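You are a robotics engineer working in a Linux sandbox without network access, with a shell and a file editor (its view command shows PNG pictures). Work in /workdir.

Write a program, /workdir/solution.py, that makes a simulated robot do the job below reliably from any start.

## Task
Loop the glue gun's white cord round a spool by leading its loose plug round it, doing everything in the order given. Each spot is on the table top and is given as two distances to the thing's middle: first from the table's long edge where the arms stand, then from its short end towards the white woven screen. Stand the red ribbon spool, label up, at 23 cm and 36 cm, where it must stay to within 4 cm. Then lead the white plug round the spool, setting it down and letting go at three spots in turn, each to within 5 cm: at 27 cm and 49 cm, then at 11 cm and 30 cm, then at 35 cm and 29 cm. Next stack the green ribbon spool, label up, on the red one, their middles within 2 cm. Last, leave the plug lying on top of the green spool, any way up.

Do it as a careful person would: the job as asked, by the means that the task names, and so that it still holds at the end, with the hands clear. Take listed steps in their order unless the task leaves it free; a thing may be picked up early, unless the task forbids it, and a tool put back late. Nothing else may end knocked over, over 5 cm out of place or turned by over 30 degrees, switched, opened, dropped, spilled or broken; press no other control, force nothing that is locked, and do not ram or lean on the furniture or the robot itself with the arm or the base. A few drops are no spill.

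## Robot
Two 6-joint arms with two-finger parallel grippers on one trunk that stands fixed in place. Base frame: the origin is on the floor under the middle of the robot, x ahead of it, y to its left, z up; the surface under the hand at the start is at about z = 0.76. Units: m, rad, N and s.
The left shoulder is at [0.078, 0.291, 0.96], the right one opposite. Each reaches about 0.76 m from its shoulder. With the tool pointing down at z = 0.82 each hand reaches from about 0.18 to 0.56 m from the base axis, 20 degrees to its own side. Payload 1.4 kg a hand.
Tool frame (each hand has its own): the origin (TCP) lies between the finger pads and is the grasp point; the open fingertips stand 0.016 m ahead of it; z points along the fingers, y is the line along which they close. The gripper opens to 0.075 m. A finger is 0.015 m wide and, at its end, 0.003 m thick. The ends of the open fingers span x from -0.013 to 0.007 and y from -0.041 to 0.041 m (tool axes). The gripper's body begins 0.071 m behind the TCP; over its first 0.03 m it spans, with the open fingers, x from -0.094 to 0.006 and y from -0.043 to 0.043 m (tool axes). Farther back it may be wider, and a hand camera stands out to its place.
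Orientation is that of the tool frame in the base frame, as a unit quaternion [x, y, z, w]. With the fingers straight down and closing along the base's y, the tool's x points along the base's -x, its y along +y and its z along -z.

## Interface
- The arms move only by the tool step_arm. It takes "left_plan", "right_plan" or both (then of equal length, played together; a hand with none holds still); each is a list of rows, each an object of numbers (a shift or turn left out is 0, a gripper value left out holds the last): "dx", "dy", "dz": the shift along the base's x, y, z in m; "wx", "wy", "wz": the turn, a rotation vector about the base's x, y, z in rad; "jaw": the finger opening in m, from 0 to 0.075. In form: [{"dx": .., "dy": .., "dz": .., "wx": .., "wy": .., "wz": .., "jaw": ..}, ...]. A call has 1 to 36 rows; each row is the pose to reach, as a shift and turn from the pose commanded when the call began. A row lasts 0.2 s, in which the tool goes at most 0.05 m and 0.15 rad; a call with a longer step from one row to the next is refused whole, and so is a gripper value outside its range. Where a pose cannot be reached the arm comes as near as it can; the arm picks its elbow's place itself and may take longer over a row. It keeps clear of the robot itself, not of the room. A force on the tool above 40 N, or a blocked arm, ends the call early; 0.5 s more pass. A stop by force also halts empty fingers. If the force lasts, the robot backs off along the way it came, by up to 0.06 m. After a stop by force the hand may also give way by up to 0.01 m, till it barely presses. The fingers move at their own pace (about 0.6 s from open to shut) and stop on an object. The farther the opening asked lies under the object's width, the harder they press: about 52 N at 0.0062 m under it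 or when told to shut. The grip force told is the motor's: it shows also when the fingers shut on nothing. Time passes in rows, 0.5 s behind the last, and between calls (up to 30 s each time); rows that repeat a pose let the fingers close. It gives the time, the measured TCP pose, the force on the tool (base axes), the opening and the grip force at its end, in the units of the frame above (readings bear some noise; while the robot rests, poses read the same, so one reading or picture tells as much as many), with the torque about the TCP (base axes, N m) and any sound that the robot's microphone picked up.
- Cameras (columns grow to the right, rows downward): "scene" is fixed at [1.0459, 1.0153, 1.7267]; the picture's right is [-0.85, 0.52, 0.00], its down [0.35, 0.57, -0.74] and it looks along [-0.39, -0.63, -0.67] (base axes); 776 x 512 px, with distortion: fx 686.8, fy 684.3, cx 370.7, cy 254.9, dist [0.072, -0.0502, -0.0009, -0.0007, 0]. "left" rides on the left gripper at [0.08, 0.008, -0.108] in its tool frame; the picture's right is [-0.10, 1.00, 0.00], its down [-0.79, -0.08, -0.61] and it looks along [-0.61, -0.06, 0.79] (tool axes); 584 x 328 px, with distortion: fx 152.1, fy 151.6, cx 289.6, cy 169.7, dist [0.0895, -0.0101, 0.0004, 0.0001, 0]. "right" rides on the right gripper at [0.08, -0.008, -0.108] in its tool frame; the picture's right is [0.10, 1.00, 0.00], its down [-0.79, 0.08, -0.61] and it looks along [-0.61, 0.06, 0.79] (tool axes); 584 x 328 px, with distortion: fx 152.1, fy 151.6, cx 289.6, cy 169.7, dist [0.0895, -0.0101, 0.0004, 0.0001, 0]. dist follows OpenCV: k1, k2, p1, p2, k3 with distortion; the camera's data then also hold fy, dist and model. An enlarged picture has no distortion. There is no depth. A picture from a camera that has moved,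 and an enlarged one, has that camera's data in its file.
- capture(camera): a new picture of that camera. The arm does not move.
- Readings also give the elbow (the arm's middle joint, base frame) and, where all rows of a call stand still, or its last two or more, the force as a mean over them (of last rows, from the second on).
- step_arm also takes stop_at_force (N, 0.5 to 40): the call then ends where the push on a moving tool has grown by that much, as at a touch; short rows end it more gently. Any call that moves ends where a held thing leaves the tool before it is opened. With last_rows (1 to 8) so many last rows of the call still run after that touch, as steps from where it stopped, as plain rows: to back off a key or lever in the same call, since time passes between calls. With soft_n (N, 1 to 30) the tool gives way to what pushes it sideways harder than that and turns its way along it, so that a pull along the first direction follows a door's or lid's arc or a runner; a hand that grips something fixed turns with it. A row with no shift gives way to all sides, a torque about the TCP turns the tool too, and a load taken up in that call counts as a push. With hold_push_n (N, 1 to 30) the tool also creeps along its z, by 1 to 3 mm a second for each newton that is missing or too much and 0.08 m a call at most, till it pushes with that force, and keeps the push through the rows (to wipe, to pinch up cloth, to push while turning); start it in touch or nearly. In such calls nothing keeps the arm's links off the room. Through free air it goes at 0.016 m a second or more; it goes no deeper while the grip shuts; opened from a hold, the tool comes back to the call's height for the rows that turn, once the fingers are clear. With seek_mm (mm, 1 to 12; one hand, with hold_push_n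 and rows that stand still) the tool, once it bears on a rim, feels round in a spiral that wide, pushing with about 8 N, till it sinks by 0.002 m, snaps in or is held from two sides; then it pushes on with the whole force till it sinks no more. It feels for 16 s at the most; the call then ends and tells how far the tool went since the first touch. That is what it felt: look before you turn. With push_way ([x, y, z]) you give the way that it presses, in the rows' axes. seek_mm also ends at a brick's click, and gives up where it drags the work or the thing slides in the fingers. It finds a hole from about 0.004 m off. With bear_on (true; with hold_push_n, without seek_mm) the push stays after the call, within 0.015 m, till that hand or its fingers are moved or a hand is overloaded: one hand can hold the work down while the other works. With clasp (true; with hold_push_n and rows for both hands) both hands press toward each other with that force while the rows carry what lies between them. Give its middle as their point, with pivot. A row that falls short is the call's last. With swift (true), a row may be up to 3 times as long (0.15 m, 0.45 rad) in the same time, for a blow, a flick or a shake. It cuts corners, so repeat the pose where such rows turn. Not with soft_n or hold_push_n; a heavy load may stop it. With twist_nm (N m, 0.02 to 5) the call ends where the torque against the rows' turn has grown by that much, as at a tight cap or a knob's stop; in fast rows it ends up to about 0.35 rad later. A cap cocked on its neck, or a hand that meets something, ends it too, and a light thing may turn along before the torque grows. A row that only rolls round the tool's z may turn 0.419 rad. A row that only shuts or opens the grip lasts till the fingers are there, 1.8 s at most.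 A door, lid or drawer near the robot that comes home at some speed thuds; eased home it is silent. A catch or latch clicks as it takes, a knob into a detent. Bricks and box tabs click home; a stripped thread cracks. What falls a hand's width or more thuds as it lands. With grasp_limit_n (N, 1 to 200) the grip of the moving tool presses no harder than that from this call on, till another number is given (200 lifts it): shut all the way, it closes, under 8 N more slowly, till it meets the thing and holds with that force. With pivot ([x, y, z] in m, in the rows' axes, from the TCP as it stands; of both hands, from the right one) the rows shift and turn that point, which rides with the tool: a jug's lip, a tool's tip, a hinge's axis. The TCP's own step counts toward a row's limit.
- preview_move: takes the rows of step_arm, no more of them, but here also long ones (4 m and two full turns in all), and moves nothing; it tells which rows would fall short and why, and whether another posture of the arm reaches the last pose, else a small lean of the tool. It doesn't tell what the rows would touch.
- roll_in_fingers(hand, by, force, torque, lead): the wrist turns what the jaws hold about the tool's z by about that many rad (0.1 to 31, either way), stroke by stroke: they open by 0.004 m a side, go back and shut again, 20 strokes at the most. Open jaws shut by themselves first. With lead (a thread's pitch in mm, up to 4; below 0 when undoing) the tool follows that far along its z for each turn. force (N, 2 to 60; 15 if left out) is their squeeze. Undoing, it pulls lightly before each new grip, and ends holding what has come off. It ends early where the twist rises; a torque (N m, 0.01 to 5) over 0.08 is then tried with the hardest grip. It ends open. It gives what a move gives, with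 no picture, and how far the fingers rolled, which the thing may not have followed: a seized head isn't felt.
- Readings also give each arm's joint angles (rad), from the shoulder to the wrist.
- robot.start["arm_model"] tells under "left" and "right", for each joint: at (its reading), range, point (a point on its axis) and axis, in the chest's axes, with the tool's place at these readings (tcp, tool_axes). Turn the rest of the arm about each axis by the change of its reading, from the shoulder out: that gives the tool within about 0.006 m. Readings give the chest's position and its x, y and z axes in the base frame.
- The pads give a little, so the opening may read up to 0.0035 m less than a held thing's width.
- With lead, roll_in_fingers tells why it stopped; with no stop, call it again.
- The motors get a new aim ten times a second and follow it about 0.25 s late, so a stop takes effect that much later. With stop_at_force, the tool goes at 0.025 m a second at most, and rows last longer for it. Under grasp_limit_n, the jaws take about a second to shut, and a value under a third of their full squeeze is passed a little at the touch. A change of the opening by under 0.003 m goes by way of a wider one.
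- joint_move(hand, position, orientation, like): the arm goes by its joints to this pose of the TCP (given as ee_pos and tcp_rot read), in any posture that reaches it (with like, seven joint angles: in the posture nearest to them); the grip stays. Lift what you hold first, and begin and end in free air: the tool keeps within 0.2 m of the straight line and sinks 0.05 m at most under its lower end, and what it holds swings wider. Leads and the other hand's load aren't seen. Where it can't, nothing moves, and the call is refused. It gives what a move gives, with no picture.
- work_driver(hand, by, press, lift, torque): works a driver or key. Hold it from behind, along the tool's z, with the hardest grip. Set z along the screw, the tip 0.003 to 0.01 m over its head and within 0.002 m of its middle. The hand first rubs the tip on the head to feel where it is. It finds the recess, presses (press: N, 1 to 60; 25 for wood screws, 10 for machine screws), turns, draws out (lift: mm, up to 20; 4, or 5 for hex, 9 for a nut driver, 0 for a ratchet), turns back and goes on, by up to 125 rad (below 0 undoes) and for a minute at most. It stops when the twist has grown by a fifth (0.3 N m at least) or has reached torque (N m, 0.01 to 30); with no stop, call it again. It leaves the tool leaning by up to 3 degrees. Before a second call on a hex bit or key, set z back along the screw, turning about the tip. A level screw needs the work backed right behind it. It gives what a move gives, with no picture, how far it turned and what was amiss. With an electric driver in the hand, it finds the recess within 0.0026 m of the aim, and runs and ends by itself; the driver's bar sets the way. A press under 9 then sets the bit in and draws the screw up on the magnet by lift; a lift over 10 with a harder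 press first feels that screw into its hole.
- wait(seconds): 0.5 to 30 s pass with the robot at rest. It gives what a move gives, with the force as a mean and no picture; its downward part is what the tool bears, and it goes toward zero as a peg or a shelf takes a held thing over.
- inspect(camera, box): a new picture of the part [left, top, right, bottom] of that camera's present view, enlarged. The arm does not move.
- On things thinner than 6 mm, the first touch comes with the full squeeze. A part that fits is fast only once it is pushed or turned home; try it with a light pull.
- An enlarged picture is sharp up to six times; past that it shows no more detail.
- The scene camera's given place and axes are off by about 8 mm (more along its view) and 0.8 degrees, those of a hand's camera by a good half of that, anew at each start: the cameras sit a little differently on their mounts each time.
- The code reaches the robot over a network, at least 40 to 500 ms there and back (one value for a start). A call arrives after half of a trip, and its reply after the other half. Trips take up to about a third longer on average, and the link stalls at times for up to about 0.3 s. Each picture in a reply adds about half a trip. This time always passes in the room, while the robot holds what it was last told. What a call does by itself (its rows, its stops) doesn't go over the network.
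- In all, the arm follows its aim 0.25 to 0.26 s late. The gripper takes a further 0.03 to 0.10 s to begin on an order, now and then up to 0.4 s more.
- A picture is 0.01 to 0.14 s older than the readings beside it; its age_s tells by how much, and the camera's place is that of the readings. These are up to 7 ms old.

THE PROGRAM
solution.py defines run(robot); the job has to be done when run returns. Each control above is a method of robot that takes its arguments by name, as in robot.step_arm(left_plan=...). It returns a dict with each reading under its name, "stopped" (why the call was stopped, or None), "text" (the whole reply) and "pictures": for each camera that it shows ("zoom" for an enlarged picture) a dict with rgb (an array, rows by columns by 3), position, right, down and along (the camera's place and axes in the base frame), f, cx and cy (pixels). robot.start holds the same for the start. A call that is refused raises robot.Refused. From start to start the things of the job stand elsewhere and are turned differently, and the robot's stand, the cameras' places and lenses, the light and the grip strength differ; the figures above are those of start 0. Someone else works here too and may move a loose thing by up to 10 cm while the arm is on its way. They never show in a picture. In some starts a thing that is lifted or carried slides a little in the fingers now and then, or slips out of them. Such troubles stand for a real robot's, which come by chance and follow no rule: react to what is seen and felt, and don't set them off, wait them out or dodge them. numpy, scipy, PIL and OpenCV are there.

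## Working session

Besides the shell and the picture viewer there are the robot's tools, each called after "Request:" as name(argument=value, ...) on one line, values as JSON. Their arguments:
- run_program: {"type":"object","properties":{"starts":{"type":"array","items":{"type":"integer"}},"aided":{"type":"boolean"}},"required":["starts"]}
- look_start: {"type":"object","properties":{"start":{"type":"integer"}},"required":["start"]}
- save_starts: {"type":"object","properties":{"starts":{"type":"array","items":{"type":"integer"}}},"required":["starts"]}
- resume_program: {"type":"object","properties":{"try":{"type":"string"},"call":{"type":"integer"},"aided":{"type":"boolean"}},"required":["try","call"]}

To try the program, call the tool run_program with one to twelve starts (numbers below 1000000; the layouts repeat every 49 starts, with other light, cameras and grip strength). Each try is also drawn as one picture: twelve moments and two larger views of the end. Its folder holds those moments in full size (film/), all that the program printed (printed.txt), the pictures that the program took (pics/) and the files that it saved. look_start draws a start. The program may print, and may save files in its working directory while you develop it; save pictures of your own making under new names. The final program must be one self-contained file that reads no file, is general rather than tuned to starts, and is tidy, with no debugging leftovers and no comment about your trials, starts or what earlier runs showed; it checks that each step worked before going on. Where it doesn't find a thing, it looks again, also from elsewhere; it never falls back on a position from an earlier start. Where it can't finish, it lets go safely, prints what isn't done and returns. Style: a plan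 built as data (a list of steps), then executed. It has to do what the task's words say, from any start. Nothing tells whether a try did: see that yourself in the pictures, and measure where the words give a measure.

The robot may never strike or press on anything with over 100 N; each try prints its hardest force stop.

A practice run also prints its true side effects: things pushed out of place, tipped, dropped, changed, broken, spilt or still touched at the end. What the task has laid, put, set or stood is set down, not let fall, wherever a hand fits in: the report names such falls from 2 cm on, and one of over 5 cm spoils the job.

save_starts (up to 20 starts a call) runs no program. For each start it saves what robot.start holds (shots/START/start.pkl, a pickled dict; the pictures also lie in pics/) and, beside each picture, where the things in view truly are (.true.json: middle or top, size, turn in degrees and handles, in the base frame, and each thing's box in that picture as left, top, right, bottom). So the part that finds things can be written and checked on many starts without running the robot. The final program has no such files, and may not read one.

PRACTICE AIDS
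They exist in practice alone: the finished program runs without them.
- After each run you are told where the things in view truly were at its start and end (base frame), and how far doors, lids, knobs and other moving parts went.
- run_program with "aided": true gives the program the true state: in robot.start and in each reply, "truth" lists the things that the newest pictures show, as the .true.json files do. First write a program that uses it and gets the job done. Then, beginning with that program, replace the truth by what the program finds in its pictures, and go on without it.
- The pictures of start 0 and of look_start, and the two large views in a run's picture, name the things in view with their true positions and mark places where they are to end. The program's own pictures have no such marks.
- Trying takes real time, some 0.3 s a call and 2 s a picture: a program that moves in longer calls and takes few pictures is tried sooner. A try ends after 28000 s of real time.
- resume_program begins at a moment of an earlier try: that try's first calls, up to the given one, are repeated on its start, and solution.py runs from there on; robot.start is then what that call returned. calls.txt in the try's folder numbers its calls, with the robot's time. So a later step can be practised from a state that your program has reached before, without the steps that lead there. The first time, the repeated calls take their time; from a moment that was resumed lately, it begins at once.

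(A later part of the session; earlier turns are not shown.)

```bash
cd /workdir && cat build.sh && cat src/a_head.py src/b_view.py
```

```text
#!/bin/bash
# usage: build.sh dev/expN.py
cd /workdir
cat src/a_head.py src/b_view.py $(ls src/c_*.py 2>/dev/null) src/d_arm.py src/e_job.py dev/rec.py "$@" > solution.py
python3 -c "import ast;ast.parse(open('solution.py').read())"
"""Loop the glue gun's cord round the red spool, stack the green spool on it and lay the plug on top."""
from collections import namedtuple

import cv2
import numpy as np
from scipy import ndimage
from scipy.spatial.transform import Rotation

UP = np.array([0.0, 0.0, 1.0])
FLAT = np.array([1.0, 1.0, 0.0])
TABLE_Z = 0.76
TRAVEL_Z = 0.895  # the hand's lowest point stays above this between places
PLINTH_X, PLINTH_Z = 0.152, 0.845  # the front and the top of the robot's own plinth

# Sizes of the things, in metres.
SPOOL_RADIUS, LABEL_RADIUS, SPOOL_HEIGHT = 0.035, 0.028, 0.034

# The hand, in its tool frame.
OPEN = 0.075
FINGERTIP = np.array([0.007, 0.0, 0.016])


def unit(v):
    return v / np.linalg.norm(v, axis=-1, keepdims=True)


def gap(a, b):
    """Distance between places, seen from above."""
    return np.linalg.norm((np.asarray(a) - b)[..., :2], axis=-1)


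def at_height(point, z):
    return np.array([point[0], point[1], z])


def wrap(angle):
    return (angle + np.pi) % (2 * np.pi) - np.pi


def heading(v):
    return np.arctan2(v[..., 1], v[..., 0])


def turn_z(angle):
    return Rotation.from_rotvec(np.outer(angle, UP)).as_matrix().reshape(np.shape(angle) + (3, 3))


# ---------------------------------------------------------------- seeing

class View:
    """A picture together with the geometry of the camera that took it."""

    def __init__(self, picture, shift=0.0):
        self.rgb = picture["rgb"].astype(np.float32)
        self.position = np.array(picture["position"]) + shift
        self.axes = np.array([picture["right"], picture["down"], picture["along"]])
        self.focal = np.array([picture["f"], picture.get("fy", picture["f"])])
        self.centre = np.array([picture["cx"], picture["cy"]])
        self.dist = np.array(picture.get("dist", np.zeros(5)), float)
        self.size = np.array(self.rgb.shape[1::-1])
        self.clear = np.ones(self.rgb.shape[:2], np.uint8)

    def hide(self, solids):
        """Mark what lies behind these convex solids as not shown."""
        for corners in solids:
            cv2.fillConvexPoly(self.clear, cv2.convexHull(self.project(corners).round().astype(np.int32)), 0)

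    def project(self, points):
        """Pixels of points in the base frame."""
        local = (points - self.position) @ self.axes.T
        x, y = np.moveaxis(local[..., :2] / np.maximum(local[..., 2:], 1e-4), -1, 0)
        field = np.sum((np.maximum(abs(self.centre), abs(self.size - self.centre)) / self.focal) ** 2)
        r2 = np.minimum(x * x + y * y, min(field, 4.5))
        k1, k2, _, _, k3 = self.dist
        scale = 1 + r2 * (k1 + r2 * (k2 + r2 * k3))
        return np.clip(np.stack([x * scale, y * scale], -1) * self.focal + self.centre, -2e4, 2e4)

    def rays(self, pixels):
        flat = (np.reshape(pixels, (-1, 1, 2)) - self.centre) / self.focal
        flat = cv2.undistortPoints(flat, np.eye(3), self.dist)[:, 0]
        return unit(np.c_[flat, np.ones(len(flat))] @ self.axes).reshape(np.shape(pixels)[:-1] + (3,))

    def nearest(self, point, guess, doubt):
        """The place on the line of sight through a point that best suits a guess, given its doubt along each axis."""
        sight = point - self.position
        return self.position + sight * ((guess - self.position) @ (sight / doubt ** 2)) / (sight @ (sight / doubt ** 2))

    def sample(self, points):
        """The picture resampled at a grid of points, and which of them it shows."""
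        pixels = self.project(points).astype(np.float32)
        shown = cv2.remap(self.clear, pixels, None, cv2.INTER_NEAREST) > 0
        return cv2.remap(self.rgb, pixels, None, cv2.INTER_LINEAR, borderMode=cv2.BORDER_REPLICATE), shown

    def from_above(self, centre, half, step):
        """The level of centre seen from above, rows along x and columns along y: picture, shown, points."""
        x, y = (np.arange(-round(h / step), round(h / step) + 1) * step for h in np.broadcast_to(half, 2))
        points = centre + np.stack(np.meshgrid(x, y, [0.0], indexing="ij"), -1)[:, :, 0]
        return (*self.sample(points), points)


def blur(image, sigma):
    return cv2.GaussianBlur(image.astype(np.float32), (0, 0), sigma)


def correlate(image, kernel):
    return cv2.filter2D(image.astype(np.float32), -1, kernel.astype(np.float32), borderType=cv2.BORDER_CONSTANT)


def table_colour(view):
    """The colour of the bare table top in this picture."""
    rgb, shown, _ = view.from_above(np.array([0.45, 0.0, TABLE_Z]), (0.2, 0.3), 0.005)
    pixels = rgb[shown] if shown.sum() > 50 else view.rgb.reshape(-1, 3)
    light = pixels.sum(1)
    return np.median(pixels[light >= np.percentile(light, 40)], axis=0)


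def find_edge(points, weight, inward, spread=0.2):
    """The straight line through the most edge points, as (point on it, inward normal), or None."""
    best = (0.0, None, None)
    for angle in np.arange(-spread, spread, 0.003):
        normal = turn_z(angle) @ inward
        offsets = points @ normal
        votes, bins = np.histogram(offsets, np.arange(-1.5, 1.5, 0.002), weights=weight)
        votes = ndimage.uniform_filter1d(votes, 3) * 3
        if votes.max() > best[0]:
            best = (votes.max(), normal, bins[votes.argmax()] + 0.001)
    support, normal, offset = best
    if support < 0.08:
        return None
    on_line = points[abs(points @ normal - offset) < 0.004]
    middle = on_line.mean(0)
    across = np.r_[np.linalg.svd((on_line - middle)[:, :2], full_matrices=False)[2][1], 0.0]
    return middle, across * np.sign(across @ inward), support


def table_edge(view, inward, centre, half):
    """The table top's edge that faces the given way, within half of centre."""
    step = 0.002
    rgb, shown, points = view.from_above(at_height(centre, TABLE_Z), half, step)
    tone = np.log(blur(rgb, 1.0) + 8) - np.log(table_colour(view) + 8)
    light = tone.mean(2)
    like_table = shown & (light > -0.75) & (np.ptp(tone, axis=2) < 0.22)
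    axis, sign = int(abs(inward[1])), int(inward.sum())
    rise = sign * np.gradient(light, axis=axis)
    inside = np.roll(ndimage.uniform_filter1d(like_table * 1.0, 13, axis), -9 * sign, axis)
    outside = np.roll(ndimage.uniform_filter1d(light, 9, axis), 6 * sign, axis)
    crest = (rise > 0.035) & (rise >= ndimage.maximum_filter1d(rise, 5, axis))
    crest &= (inside > 0.9) & (outside < np.roll(light, -4 * sign, axis) - 0.2)
    crest &= ndimage.binary_erosion(shown, iterations=5)
    return find_edge(points[crest], np.full(crest.sum(), step), inward)


def colour_share(rgb, white, colour):
    """How red or green each pixel is, from 0 to 1."""
    r, g, b = np.moveaxis(rgb / white, -1, 0)
    if colour == "red":
        return np.clip(((r - np.maximum(g, b)) / (r + 0.1) - 0.12) / 0.2, 0, 1)
    return np.clip(((g - np.maximum(r, b - 0.03)) / (g + 0.1) - 0.04) / 0.1, 0, 1)


def ring(inner, outer):
    """An averaging kernel over a ring, radii in pixels."""
    n = int(outer) + 2
    radius = np.hypot(*np.mgrid[-n:n + 1, -n:n + 1])
    kernel = np.clip(radius - inner + 0.5, 0, 1) * np.clip(outer - radius + 0.5, 0, 1)
    return kernel / kernel.sum()


def spot_spool(view, colour, white, centre, half):
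    """Rough middle of the top of the spool of this colour within half of centre, or None."""
    step = 0.003
    rgb, shown, points = view.from_above(centre, half, step)
    share = colour_share(rgb, white, colour) * shown
    score = correlate(share, ring(-1, 0.028 / step)) - 2 * correlate(share, ring(0.075 / step, 0.09 / step))
    best = np.unravel_index(score.argmax(), score.shape)
    return points[best] if score[best] > 0.3 else None


def edge_tensor(rgb, sigma, floor):
    """Strength of edges (0 to 1) times cos and sin of twice their normal's angle, and the strength itself."""
    tone = np.log(blur(rgb, sigma) + 10)
    tone = np.dstack([tone.mean(2), 2 * (tone[..., 2] - tone[..., 0])])
    a, b = np.gradient(tone, axis=(0, 1))
    aa, bb, ab = (a * a).sum(2), (b * b).sum(2), (a * b).sum(2)
    norm = aa + bb + floor ** 2
    return (aa - bb) / norm, 2 * ab / norm, (aa + bb) / norm


def measure_spool(view, colour, white, guess):
    """Middle of a spool's top from its label and rim, whose size gives the distance; None if they don't show."""
    step = 0.0007
    rgb, shown, points = view.from_above(guess, 0.075, step)
    cos2, sin2, _ = (part * shown for part in edge_tensor(rgb, 1.2, 0.02))
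    share = colour_share(rgb, white, colour) * shown
    best = (0.0, None, None)
    for scale in np.arange(0.82, 1.2, 0.01):
        label, rim = LABEL_RADIUS * scale / step, SPOOL_RADIUS * scale / step
        score = 0.5 * (correlate(share, ring(label - 5, label - 2)) - correlate(share, ring(label + 2, rim - 2)))
        for radius, weight in ((label, 0.7), (rim, 0.3)):
            kernel = ring(radius - 0.7, radius + 0.7)
            n = len(kernel) // 2
            angle = 2 * np.arctan2(*np.mgrid[-n:n + 1, -n:n + 1][::-1])
            score += weight * (correlate(cos2, kernel * np.cos(angle)) + correlate(sin2, kernel * np.sin(angle)))
        if score.max() > best[0]:
            best = (score.max(), points[np.unravel_index(score.argmax(), score.shape)], scale)
    score, middle, scale = best
    if score < 0.3:
        return None
    return view.position + (middle - view.position) / scale, score


def camera_shift(view, pos, rot, opening):
    """How far a hand camera truly sits from its stated place (tool axes), judged by the fingertips; or None."""
    step, n = 0.00025, 28
    middle = pos + rot @ FINGERTIP
    sight = unit(middle - view.position)
    across = unit(rot[:, 1] - sight * (sight @ rot[:, 1]))
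    back = np.cross(across, sight) * -np.sign(np.cross(across, sight) @ rot[:, 0])
    rows, cols = np.mgrid[-n:n + 1, -n:n + 1] * step
    tips, strengths = [], []
    for side in (-1, 1):
        nominal = middle + side * rot[:, 1] * (opening / 2 + 0.001)
        a, b = np.mgrid[-90:91, -90:91] * step
        points = nominal + a[..., None] * back + side * b[..., None] * across
        light = np.log(blur(view.sample(points)[0].mean(2), 1.0) + 10)
        inside = (rows > 0) & (cols > -0.0009 - 0.1 * rows) & (cols < 0.0011 + 0.62 * rows)
        outside = ndimage.binary_dilation(inside, iterations=7) & ~inside
        score = correlate(light, outside / outside.sum() - inside / inside.sum())[n:-n, n:-n]
        best = np.unravel_index(score.argmax(), score.shape)
        tips.append(points[n:-n, n:-n][best])
        strengths.append(score[best])
    apart = tips[1] - tips[0]
    scale = (opening + 0.002) / np.linalg.norm(apart)
    if min(strengths) < 0.5 or abs(scale - 1) > 0.1 or abs(unit(apart) @ back) > 0.04:
        return None
    return rot.T @ (middle - view.position - scale * (np.mean(tips, 0) - view.position))
```

```bash
cd /workdir && cat src/c_plug.py src/d_arm.py
```

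```text
# The plug's own axes: x across its pins, y along its cord, z from the pins to its back. Origin: its body's middle.
PLUG_HALF, PLUG_ROUND = np.array([0.015, 0.017, 0.011]), 0.006
PIN_PLACE, PIN_RADIUS, PIN_LENGTH = 0.0095, 0.002, 0.019
SLEEVE_RADIUS, SLEEVE_LENGTH, CORD_RADIUS = 0.0042, 0.0155, 0.0019
Plug = namedtuple("Plug", "score centre rot")
Sighting = namedtuple("Sighting", "edges level poses")


def plug_rods():
    """The plug as short round rods: middle, direction, radius, length and the two faces they join."""
    rods = []

    def add(a, b, radius, count, faces=np.zeros((2, 3))):
        a, b = np.array(a), np.array(b)
        for part in (np.arange(count) + 0.5) / count:
            for side in (-1, 1):
                rods.append((a + part * (b - a), side * unit(b - a), radius, np.linalg.norm(b - a) / count, faces))

    core = PLUG_HALF - PLUG_ROUND
    for i in range(3):
        along, u, v = np.roll(np.eye(3), -i, axis=0)
        for faces in np.array([(u, v), (u, -v), (-u, v), (-u, -v)]):
            add((faces.sum(0) - 1.2 * along) * core, (faces.sum(0) + 1.2 * along) * core, PLUG_ROUND, 4, faces)
    root, end = PLUG_HALF[1], PLUG_HALF[1] + SLEEVE_LENGTH
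    add((0, root, 0), (0, end, 0), SLEEVE_RADIUS, 3)
    add((0, end, 0), (0, end + 0.01, 0), CORD_RADIUS, 2)
    for x in (-PIN_PLACE, PIN_PLACE):
        add((x, 0, -PLUG_HALF[2]), (x, 0, -PLUG_HALF[2] - PIN_LENGTH), PIN_RADIUS, 4)
    return [np.array(part, np.float32) for part in zip(*rods)]


def plug_marks():
    """Points on the body's bare faces and on its rounded creases: place, direction (none on a face), faces."""
    middle, way, radius, _, faces = (part[::4] for part in RODS)
    marks = [(m + r * unit(f.sum(0)), w, f) for m, w, r, f in zip(middle, way, radius, faces) if f.any()]
    for face in np.array([(1, 0, 0), (-1, 0, 0), (0, -1, 0), (0, 0, 1)]):
        for a, b in np.mgrid[-1:2, -1:2].reshape(2, -1).T:
            inside = 0.8 * (a * np.roll(face, 1) + b * np.roll(face, 2)) * (PLUG_HALF - PLUG_ROUND)
            marks.append((face * PLUG_HALF + inside, np.zeros(3), (face, face)))
    return [np.array(part, np.float32) for part in zip(*marks)]


RODS = plug_rods()
MARKS = plug_marks()


def plug_extent(rot, way):
    """How far plugs so turned reach from their middle in a direction."""
    return (RODS[2] + (way @ rot) @ RODS[0].T).max(-1)


def plug_outline(centre, rot, eye):
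    """The outline that plugs at these poses show to the eye: points, directions and visible lengths."""
    middle, way, radius, length, faces = RODS
    rot = rot.astype(np.float32)
    sight = unit((eye - centre).astype(np.float32)[:, None] @ rot - middle)
    normal = np.cross(way, sight)
    lengths = length * np.linalg.norm(normal, axis=-1)
    normal = unit(normal + 1e-9)
    points = middle + radius[:, None] * normal
    lengths *= ((normal * faces[:, 0]).sum(-1) >= 0) & ((normal * faces[:, 1]).sum(-1) >= 0)
    slabs = (np.float32([-1, 1])[:, None, None, None] * np.float32(PLUG_HALF - 0.002) - points) / (sight + 1e-9)
    behind = (slabs.min(0).max(-1) < slabs.max(0).min(-1)) & (slabs.max(0).min(-1) > 0) & ~faces.any((1, 2))
    back = np.swapaxes(rot, 1, 2)
    return centre[:, None] + points @ back, way @ back, lengths * ~behind


class EdgeMap:
    """The sharp edges and the shading of a view, on a plane through a point and square to the line of sight."""

    STEP = 0.0006

    def __init__(self, view, centre, half):
        self.eye, self.half = view.position, round(half / self.STEP)
        sight = unit(centre - self.eye)
        across = unit(np.cross(view.axes[1], sight))
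        self.axes = np.array([across, np.cross(sight, across), sight])
        self.focal = np.linalg.norm(centre - self.eye) / self.STEP
        rows, cols = np.mgrid[-self.half:self.half + 1, -self.half:self.half + 1] * self.STEP
        self.points = centre + cols[..., None] * self.axes[0] + rows[..., None] * self.axes[1]
        rgb, shown = view.sample(self.points)
        tone = np.log(rgb + 10)
        tone = np.dstack([tone.mean(2), tone[..., 2] - tone[..., 0]])
        fine, middle, coarse = (np.array(np.gradient(blur(tone, sigma), axis=(0, 1))) for sigma in (0.9, 2.0, 4.0))
        b, a = fine * np.clip(1 - (fine * coarse).sum(0) / ((fine * fine).sum(0) + 1e-9), 0, 1)
        aa, bb, ab = (a * a).sum(2), (b * b).sum(2), (a * b).sum(2)
        noise = max(2.5 * np.sqrt(np.median((aa + bb)[shown])), 0.003) if shown.any() else 1.0
        norm = np.maximum(aa + bb, 0.8 * ndimage.maximum_filter(aa + bb, 3)) + noise ** 2
        self.sharp = blur(np.dstack([(aa - bb) / norm, 2 * ab / norm, np.ones_like(norm)]) * shown[..., None], 0.55)
        self.soft = blur(self.sharp, 1.5) * np.float32([1.4, 1.4, 1])
        b, a = middle[..., 0]
        norm = a * a + b * b + 0.007 ** 2
        self.shade = np.dstack([(a * a - b * b) / norm, 2 * a * b / norm, 0.5 - (a * a + b * b) / norm])
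        self.shade = (self.shade * shown[..., None]).astype(np.float32)

    def pixels(self, points):
        local = (points - self.eye) @ self.axes.T
        return (local[..., :2] / local[..., 2:] * self.focal + self.half).astype(np.float32)

    def lines(self, points, ways):
        """Pixels of short lines, and the factors that turn a map's first two layers into the evidence for them."""
        pixels = self.pixels(points)
        angle = 2 * heading(self.pixels(points + 0.002 * ways) - pixels)
        return pixels, np.stack([-np.cos(angle), -np.sin(angle)], -1)

    def outline(self, centre, rot):
        """Pixels along the outlines of plugs at these poses, with their factors and their weights."""
        points, ways, lengths = plug_outline(centre, rot, self.eye)
        kept = np.argsort(-lengths, axis=1)[:, :56, None]
        points, ways, lengths = (np.take_along_axis(part, kept, 1) for part in (points, ways, lengths[..., None]))
        return (*self.lines(points, ways), lengths[..., 0] / 0.1)

    def match(self, centre, rot, soft=False):
        """How well the edges and the shading agree with plugs at these poses."""
        pixels, factors, weight = self.outline(centre, rot)
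        found = cv2.remap(self.soft if soft else self.sharp, pixels, None, cv2.INTER_LINEAR)
        score = (((found[..., :2] * factors).sum(-1) - 0.25 * found[..., 2]) * weight).sum(-1)
        place, way, faces = MARKS
        back = np.swapaxes(rot, 1, 2)
        facing = np.einsum("nk,mfk->nmf", (unit(self.eye - centre)[:, None] @ rot)[:, 0], faces).min(-1)
        pixels, factors = self.lines(centre[:, None] + place @ back, way @ back)
        found = cv2.remap(self.shade, pixels, None, cv2.INTER_LINEAR)
        crease = 0.06 * np.clip(facing / 0.3 - 0.5, 0, 1) * ((found[..., :2] * factors).sum(-1) - 0.3)
        face = 0.04 * np.clip(facing / 0.7 - 0.4, 0, 1) * found[..., 2]
        return score + np.where(way.any(1), crease, face).sum(-1)

    def scan(self, centre, rots, within):
        """For each orientation, the best score of the outline alone and its place within a distance of centre."""
        reach, angles = round(within / self.STEP / 2), np.arange(16) * np.pi / 8
        kinds = np.stack([np.cos(angles), np.sin(angles), np.full(16, -0.25)]).astype(np.float32)
        layers = np.moveaxis(self.sharp @ kinds, 2, 0)
        layers = np.array([blur(ndimage.maximum_filter(layer, 3), 1.0)[::2, ::2] for layer in layers])
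        windows = np.lib.stride_tricks.sliding_window_view(layers, (2 * reach + 1,) * 2, (1, 2))
        pixels, factors, weight = self.outline(centre + np.zeros((len(rots), 1)), rots)
        cols, rows = np.moveaxis(np.clip((pixels / 2).round().astype(int) - reach, 0, windows.shape[1] - 1), 2, 0)
        found, step = [], 2 * np.linalg.norm(centre - self.eye) / self.focal
        for kind, row, col, share, rot in zip((factors @ kinds[:2]).argmax(-1), rows, cols, weight, rots):
            score = np.tensordot(share.astype(np.float32), windows[kind, row, col], 1)
            down, right = np.array(np.unravel_index(score.argmax(), score.shape)) - reach
            found.append(Plug(score.max(), centre + step * (right * self.axes[0] + down * self.axes[1]), rot))
        return found


def refine_plug(edges, plug, level, stages):
    """Improve a pose of the plug by ever finer random trials; poses in which it rests on the level are favoured."""
    def score(centres, rots, soft=False):
        lifted = centres[:, 2] - level - plug_extent(rots, -UP)
        strain = (rots[:, 2, 1] / 0.45) ** 2 + (1 - rots[:, 2, 2]) ** 2 + np.minimum((lifted / 0.01) ** 2, 8)
        return edges.match(centres, rots, soft) - 0.02 * strain

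    _, centre, rot = plug
    spread = np.array([0.0012, 0.0012, min(0.055 * edges.focal * edges.STEP, 0.01), 0.17, 0.17, 0.17])
    for stage in stages:
        steps = np.random.default_rng(stage).standard_normal((80, 6)) * spread * 0.92 ** stage
        frame = np.array([*edges.axes[:2], unit(centre - edges.eye)])
        scores = score(centre + steps[:, :3] @ frame, Rotation.from_rotvec(steps[:, 3:]).as_matrix() @ rot, stage < 6)
        step = steps[np.argsort(-scores)[:6]].mean(0)
        centre, rot = centre + step[:3] @ frame, Rotation.from_rotvec(step[3:]).as_matrix() @ rot
    return Plug(score(centre[None], rot[None])[0], centre, rot)


def best_apart(plugs, count):
    """The best of these poses, leaving out those that are much like a better one."""
    kept = []
    for plug in sorted(plugs, key=lambda plug: -plug.score):
        if len(kept) < count and all(gap(plug.centre, o.centre) > 0.01 or np.trace(plug.rot.T @ o.rot) < 2.65 for o in kept):
            kept.append(plug)
    return kept


def find_plug(view, guess, within, level):
    """The likeliest poses of a plug that rests on a level within a distance of the guess."""
    grid = np.meshgrid(np.arange(0, 360, 12), (-20, 0, 20, 45), (0, -20, 20, -45, 45, -65, 65, -90, 90, 180))
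    rots = Rotation.from_euler("ZXY", np.stack(grid, -1).reshape(-1, 3), degrees=True).as_matrix()
    doubt, centre = np.array([within / 2, within / 2, 0.008]), guess
    for within, rots, sizes in ((within, rots[::3], [1.0]), (0.012, rots, [0.9, 1.0, 1.1])):
        centre = view.nearest(centre, at_height(guess, level + 0.026), doubt)
        edges = EdgeMap(view, centre, within + 0.055)
        starts = [plug for size in sizes for plug in edges.scan(edges.eye + (centre - edges.eye) / size, rots, within)]
        if len(sizes) == 1:
            starts = [plug._replace(centre=view.nearest(plug.centre, at_height(guess, level + 0.026), doubt)) for plug in starts]
        found = best_apart([refine_plug(edges, plug, level, range(0, 10, 2)) for plug in best_apart(starts, 16)], 4)
        centre = found[0].centre
    found = best_apart([refine_plug(edges, plug, level, range(2, 18)) for plug in found], 4)
    twins = [found[0]._replace(rot=found[0].rot @ twin) for twin in Rotation.create_group("O").as_matrix()]
    twins = best_apart([refine_plug(edges, plug, level, (5, 8, 11)) for plug in twins], 3)
    found += [refine_plug(edges, plug, level, range(2, 18)) for plug in twins]
    return Sighting(edges, level, best_apart(found, 3))


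def agreed_plug(sightings):
    """The pose that suits all these sightings of a plug at rest best, placed as in the last of them."""
    if len(sightings) == 1:
        return sightings[0].poses[0]
    fits = [[refine_plug(edges, poses[0]._replace(rot=plug.rot), level, range(10, 24, 2)) for edges, level, poses in sightings]
            for sighting in sightings for plug in sighting.poses]
    return max(fits, key=lambda plugs: sum(plug.score for plug in plugs))[-1]


# ---------------------------------------------------------------- moving

HAND_BALLS = np.array([(0, 0, 0), (-0.015, 0, -0.04), (-0.07, 0, -0.08), (-0.015, 0, -0.08), (-0.044, 0, -0.12),
                       (0.04, 0, -0.11), (0.08, 0, -0.108)])
BALLS = np.array([0.03, 0.045, 0.08, 0.065, 0.045, 0.02, 0.025, 0.045, 0.05, 0.04, 0.04])


def outside(a, b):
    """Distance from a corner-shaped solid, given the distances beyond its two faces; negative inside it."""
    return np.hypot(np.maximum(a, 0), np.maximum(b, 0)) + np.minimum(np.maximum(a, b), 0)


def tool_rotation(bearing, pitch, yaw, roll):
    """Tool orientation from the arm's bearing and its wrist angles; all zero is fingers down, camera behind."""
    bearing, pitch, yaw, roll = np.broadcast_arrays(bearing, pitch, yaw, roll)
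    lean = Rotation.from_euler("ZYX", np.stack([bearing, -pitch, yaw], -1).reshape(-1, 3)).as_matrix()
    return (lean @ np.diag([-1.0, 1.0, -1.0]) @ turn_z(roll.ravel() * 1.0)).reshape(roll.shape + (3, 3))


def hand_outline(opening):
    """Points on the outside of the fingers, the gripper's body and the camera, in the tool frame."""
    fingers = [(x, side * (opening / 2 + thick), z) for side in (-1, 1)
               for z, thick, xs in ((0.016, 0.003, (-0.013, 0.007)), (-0.01, 0.007, (-0.025, 0.007)),
                                    (-0.04, 0.016, (-0.05, 0.007)), (-0.065, 0.026, (-0.09, -0.04, 0.007)))
               for x in xs]
    camera = [np.array([0.08, 0.0, -0.108]) + d for d in np.r_[np.eye(3), -np.eye(3)] * [0.017, 0.025, 0.017]]
    return np.array(fingers + camera + [(0.04, 0.0, -0.11), (0.006, 0.0, -0.071), (-0.094, 0.0, -0.071)])


def hand_solids(opening):
    """Convex solids that cover the fingers and the gripper's body, in the tool frame."""
    cuts = ((0.017, 0.004, -0.007), (-0.004, 0.008, -0.017), (-0.03, 0.02, -0.035), (-0.052, 0.03, -0.06), (-0.071, 0.03, -0.09))
    solids = [[(x, y, z) for x in (-0.094, 0.008) for y in (-0.062, 0.062) for z in (-0.06, -0.1)]]
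    for side in (-1, 1):
        for pair in zip(cuts, cuts[1:]):
            solids.append([(x, side * (opening / 2 + y), z) for z, thick, back in pair
                           for x in (back, 0.008) for y in (-0.001, thick)])
    return np.array(solids)


class Reach:
    """Closed-form kinematics of one arm, from the robot's own description of it."""

    def __init__(self, model, chest):
        joints = [0, 1, 3, 4, 5, 6]
        points, axes = np.array(model["point"])[joints] + chest, np.array(model["axis"])[joints]
        tcp, rot = np.array(model["tcp"]) + chest, np.array(model["tool_axes"]).T
        wrist = points[5] + axes[5] * ((points[4] - points[5]) @ axes[5])
        self.base = at_height(points[0], points[1, 2])
        self.stand_off = gap(points[1], self.base)
        self.links = np.linalg.norm(np.diff([*points[1:4], wrist], axis=0), axis=1)
        self.wrist = rot.T @ (wrist - tcp)
        ranges = np.array(model["range"])[joints[1:]]
        self.limits = ranges + (self.joints(tcp, rot)[0] - np.array(model["at"])[joints[1:]])[:, None]
        self.limits[3:] = np.diff(ranges[3:]) / 2 * [-1, 1]

    def wrist_angles(self, pos, rot):
        """Bearing, pitch, yaw and roll, as tool_rotation takes them."""
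        z, x = rot[..., 2], rot[..., 0]
        out = unit((pos + rot @ self.wrist - self.base) * FLAT)
        pitch = np.arctan2((z * out).sum(-1), -z[..., 2])
        yaw = np.arcsin(np.clip((z * np.cross(UP, out)).sum(-1), -1, 1))
        back = -out * np.cos(pitch)[..., None] - UP * np.sin(pitch)[..., None]
        roll = np.arctan2((np.cross(back, x) * z).sum(-1), (back * x).sum(-1))
        return np.stack([heading(out), pitch, yaw, roll], -1)

    def joints(self, pos, rot):
        """Shoulder, elbow and the three wrist joints for tool poses, and the span from shoulder to wrist."""
        _, pitch, yaw, roll = np.moveaxis(self.wrist_angles(pos, rot), -1, 0)
        upper, fore, link = self.links
        wrist = pos + rot @ self.wrist
        out = gap(wrist, self.base) - self.stand_off - link * np.sin(pitch)
        rise = wrist[..., 2] - self.base[2] + link * np.cos(pitch)
        span = np.hypot(out, rise)
        bend = np.arccos(np.clip((span ** 2 - upper ** 2 - fore ** 2) / (2 * upper * fore), -1, 1))
        shoulder = np.arctan2(out, rise) - np.arctan2(fore * np.sin(bend), upper + fore * np.cos(bend))
        return np.stack([shoulder, bend, np.pi - pitch - shoulder - bend, yaw, roll], -1), span

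    def spare(self, pos, rot):
        """Reach left over at these tool poses; negative where a pose is out of reach or near a joint's end."""
        q, span = self.joints(pos, rot)
        free = ((q > self.limits[:, 0] + 0.08) & (q < self.limits[:, 1] - 0.08)).all(-1)
        free &= (abs(q[..., 3]) < 0.9) & (span > 0.15)
        return np.where(free, self.links[:2].sum() - span, -1.0)

    def ease(self, pos, rot):
        """The pose, changed as far as the arm's length, its wrist and the robot's body demand."""
        for _ in range(8):
            q, span = self.joints(pos, rot)
            bearing, pitch, yaw, roll = self.wrist_angles(pos, rot)
            out = turn_z(bearing)[:, 0]
            pos = pos + max(0.008 - self.room(pos, rot), 0.0) * np.array([0.7, 0.0, 0.3])
            pos = pos - max(span - self.links[:2].sum() + 0.008, 0.0) * out
            pitch += 0.6 * np.clip(q[2] - self.limits[2, 1] + 0.08, 0.0, 0.3)
            rot = tool_rotation(bearing, pitch, np.clip(yaw, -0.95, 0.95), np.clip(roll, *self.limits[4] * 0.97))
        return pos, rot

    def balls(self, pos, rot):
        """Centres of the balls (radii in BALLS) that cover the hand and the forearm at these poses."""
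        shoulder = self.joints(pos, rot)[0][..., :1]
        pitch = self.wrist_angles(pos, rot)[..., 1:2]
        wrist = pos + rot @ self.wrist
        out = unit((wrist - self.base) * FLAT)
        elbow = self.base + self.stand_off * out + self.links[0] * (np.sin(shoulder) * out + np.cos(shoulder) * UP)
        joint = wrist - self.links[2] * (np.sin(pitch) * out - np.cos(pitch) * UP)
        arm = np.stack([wrist, joint, 0.67 * joint + 0.33 * elbow, 0.33 * joint + 0.67 * elbow], -2)
        return np.concatenate([pos[..., None, :] + HAND_BALLS @ np.swapaxes(rot, -1, -2), arm], -2)

    def room(self, pos, rot):
        """How far the hand stays from the robot's plinth and from the foot of its own arm."""
        balls = self.balls(pos, rot)
        plinth = outside(balls[..., 0] - PLINTH_X, balls[..., 2] - PLINTH_Z)
        foot = outside(gap(balls, self.base) - 0.055, balls[..., 2] - self.base[2])
        return np.minimum((np.minimum(plinth, foot) - BALLS).min(-1), gap(pos + rot @ self.wrist, self.base) - 0.06)

    def facing(self, pos, pitch=0.0, roll=0.0):
        """The orientation that leans the fingers outwards by pitch at this place."""
        rot = tool_rotation(heading(pos - self.base), pitch, 0.0, roll)
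        return tool_rotation(heading(pos + rot @ self.wrist - self.base), pitch, 0.0, roll)


class Hand:
    """One arm with its gripper and camera."""

    def __init__(self, link, name):
        start = link.robot.start
        self.link, self.name = link, name
        self.reach = Reach(start["arm_model"][name], np.array(start["chest position"]))
        self.aim = self.pose()
        self.lens = View(start["pictures"][name])
        pos, rot = self.aim
        self.mount = rot.T @ (self.lens.position - pos), self.lens.axes @ rot
        self.shifts = []

    def pose(self):
        reading = self.link.reading
        return np.array(reading[f"{self.name}_ee_pos"]), Rotation.from_quat(reading[f"{self.name}_tcp_rot"]).as_matrix()

    def opening(self):
        return self.link.reading[f"{self.name}_opening"]

    def send(self, rows, **options):
        reading = self.link.reading = self.link.robot.step_arm(**{f"{self.name}_plan": rows}, **options)
        return not reading["stopped"] and "out of reach" not in reading["text"]

    def between(self, poses, step, start=None):
        """Poses a row apart on the way from the present aim through these, turning by the wrist's own angles."""
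        way = []
        for (pos0, rot0), (pos1, rot1) in zip([start or self.aim] + poses, poses):
            a0, a1 = self.reach.wrist_angles(pos0, rot0), self.reach.wrist_angles(pos1, rot1)
            fine = Rotation.from_matrix(tool_rotation(*np.linspace(a0, a1, 21).T))
            turn = 20 * (fine[1:] * fine[:-1].inv()).magnitude().max()
            count = int(np.ceil(max(np.linalg.norm(pos1 - pos0) / step, turn / 0.13, 1) - 1e-6))
            way += [(pos0 + part * (pos1 - pos0), tool_rotation(*(a0 + part * (a1 - a0))))
                    for part in np.linspace(0, 1, count + 1)[1:]]
        return way

    def follow(self, poses, step=0.015, jaw=None, ease=False):
        """Move through the poses; False if the move was stopped or fell short."""
        way = self.between(poses, step)
        if ease:
            way = self.between([self.reach.ease(*pose) for pose in way], 0.045)
        way.append(way[-1])
        while way:
            batch, way = way[:36], way[36:]
            rows = []
            for pos, rot in batch:
                values = np.r_[pos - self.aim[0], Rotation.from_matrix(rot @ self.aim[1].T).as_rotvec()]
                rows.append(dict(zip(("dx", "dy", "dz", "wx", "wy", "wz"), values.tolist())))
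                if jaw is not None:
                    rows[-1]["jaw"] = jaw
            done = self.send(rows)
            self.aim = batch[-1] if done else self.pose()
            if not done:
                return False
        return True

    def error(self, pos, rot):
        now_pos, now_rot = self.pose()
        return pos - now_pos, Rotation.from_matrix(rot @ now_rot.T)

    def shift(self, by, step=0.01):
        return self.follow([(self.aim[0] + by, self.aim[1])], step)

    def settle(self, pos, rot, tolerance=(0.003, 0.003, 0.003), tries=4):
        """Correct the aim until the readings agree with the pose, within a tolerance along each tool axis."""
        for attempt in range(tries + 1):
            shift, turn = self.error(pos, rot)
            off = abs(shift @ rot) > tolerance
            if not off.any() and turn.magnitude() < 0.04:
                return True
            aim = self.aim[0] + 0.8 * rot @ (shift @ rot * np.where(off, 1.0, 0.5))
            if attempt == tries or np.linalg.norm(aim - pos) > 0.025:
                return False
            self.follow([(aim, turn.as_matrix() @ self.aim[1])], 0.01)

    def travel(self, pos, rot, jaw=None):
        """Go to a pose, or near it, by way of the free air over the things on the table."""
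        def raised(pos, rot):
            return pos + UP * max(TRAVEL_Z - (pos + hand_outline(OPEN) @ rot.T)[:, 2].min(), 0.0), rot

        if gap(self.aim[0], pos) > 0.04 or self.error(pos, rot)[1].magnitude() > 0.3:
            start = raised(*self.aim)
            over = [raised(*pose) for pose in self.between([raised(pos, rot)], 0.035, start)]
            if not self.follow([start] + over, 0.04, jaw, ease=True):
                return False
        return self.follow([(pos, rot)], 0.02, jaw, ease=True)

    def set_jaw(self, opening, force=None):
        self.send([{"jaw": opening}] * 2, **({"grasp_limit_n": force} if force else {}))

    def look(self, point=None, radius=None):
        """A picture from the hand camera; enlarged round a point if one is given."""
        pos, rot = self.pose()
        if point is None:
            picture = self.link.robot.capture(camera=self.name)["pictures"][self.name]
        else:
            self.lens.position, self.lens.axes = pos + rot @ self.mount[0], self.mount[1] @ rot.T
            picture = self.link.enlarge(self.name, self.lens, point, radius)
            if self.opening() > 0.05:
                shift = camera_shift(View(picture), pos, rot, self.opening())
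                if shift is not None:
                    self.shifts.append(shift)
        view = View(picture, rot @ np.median(self.shifts, axis=0) if self.shifts else 0.0)
        view.hide(pos + hand_solids(self.opening()) @ rot.T)
        return view


class Link:
    """The robot and its latest readings."""

    def __init__(self, robot):
        self.robot, self.reading = robot, robot.start

    def enlarge(self, camera, lens, point, radius):
        """An enlarged picture of a ball round the point."""
        sight = unit(point - lens.position)
        side = unit(np.cross(sight, lens.axes[1]))
        pixels = lens.project(point + radius * np.array([side, -side, np.cross(sight, side), np.cross(side, sight)]))
        middle, half = pixels.mean(0), np.ptp(pixels, axis=0) / 2
        half = lens.size / 2 * np.clip((2 * half / lens.size).max(), 1 / 6, 0.9)
        middle = np.clip(middle, half, lens.size - half)
        box = np.r_[np.ceil(middle - half), np.floor(middle + half)].astype(int).tolist()
        return self.robot.inspect(camera=camera, box=box)["pictures"]["zoom"]
```

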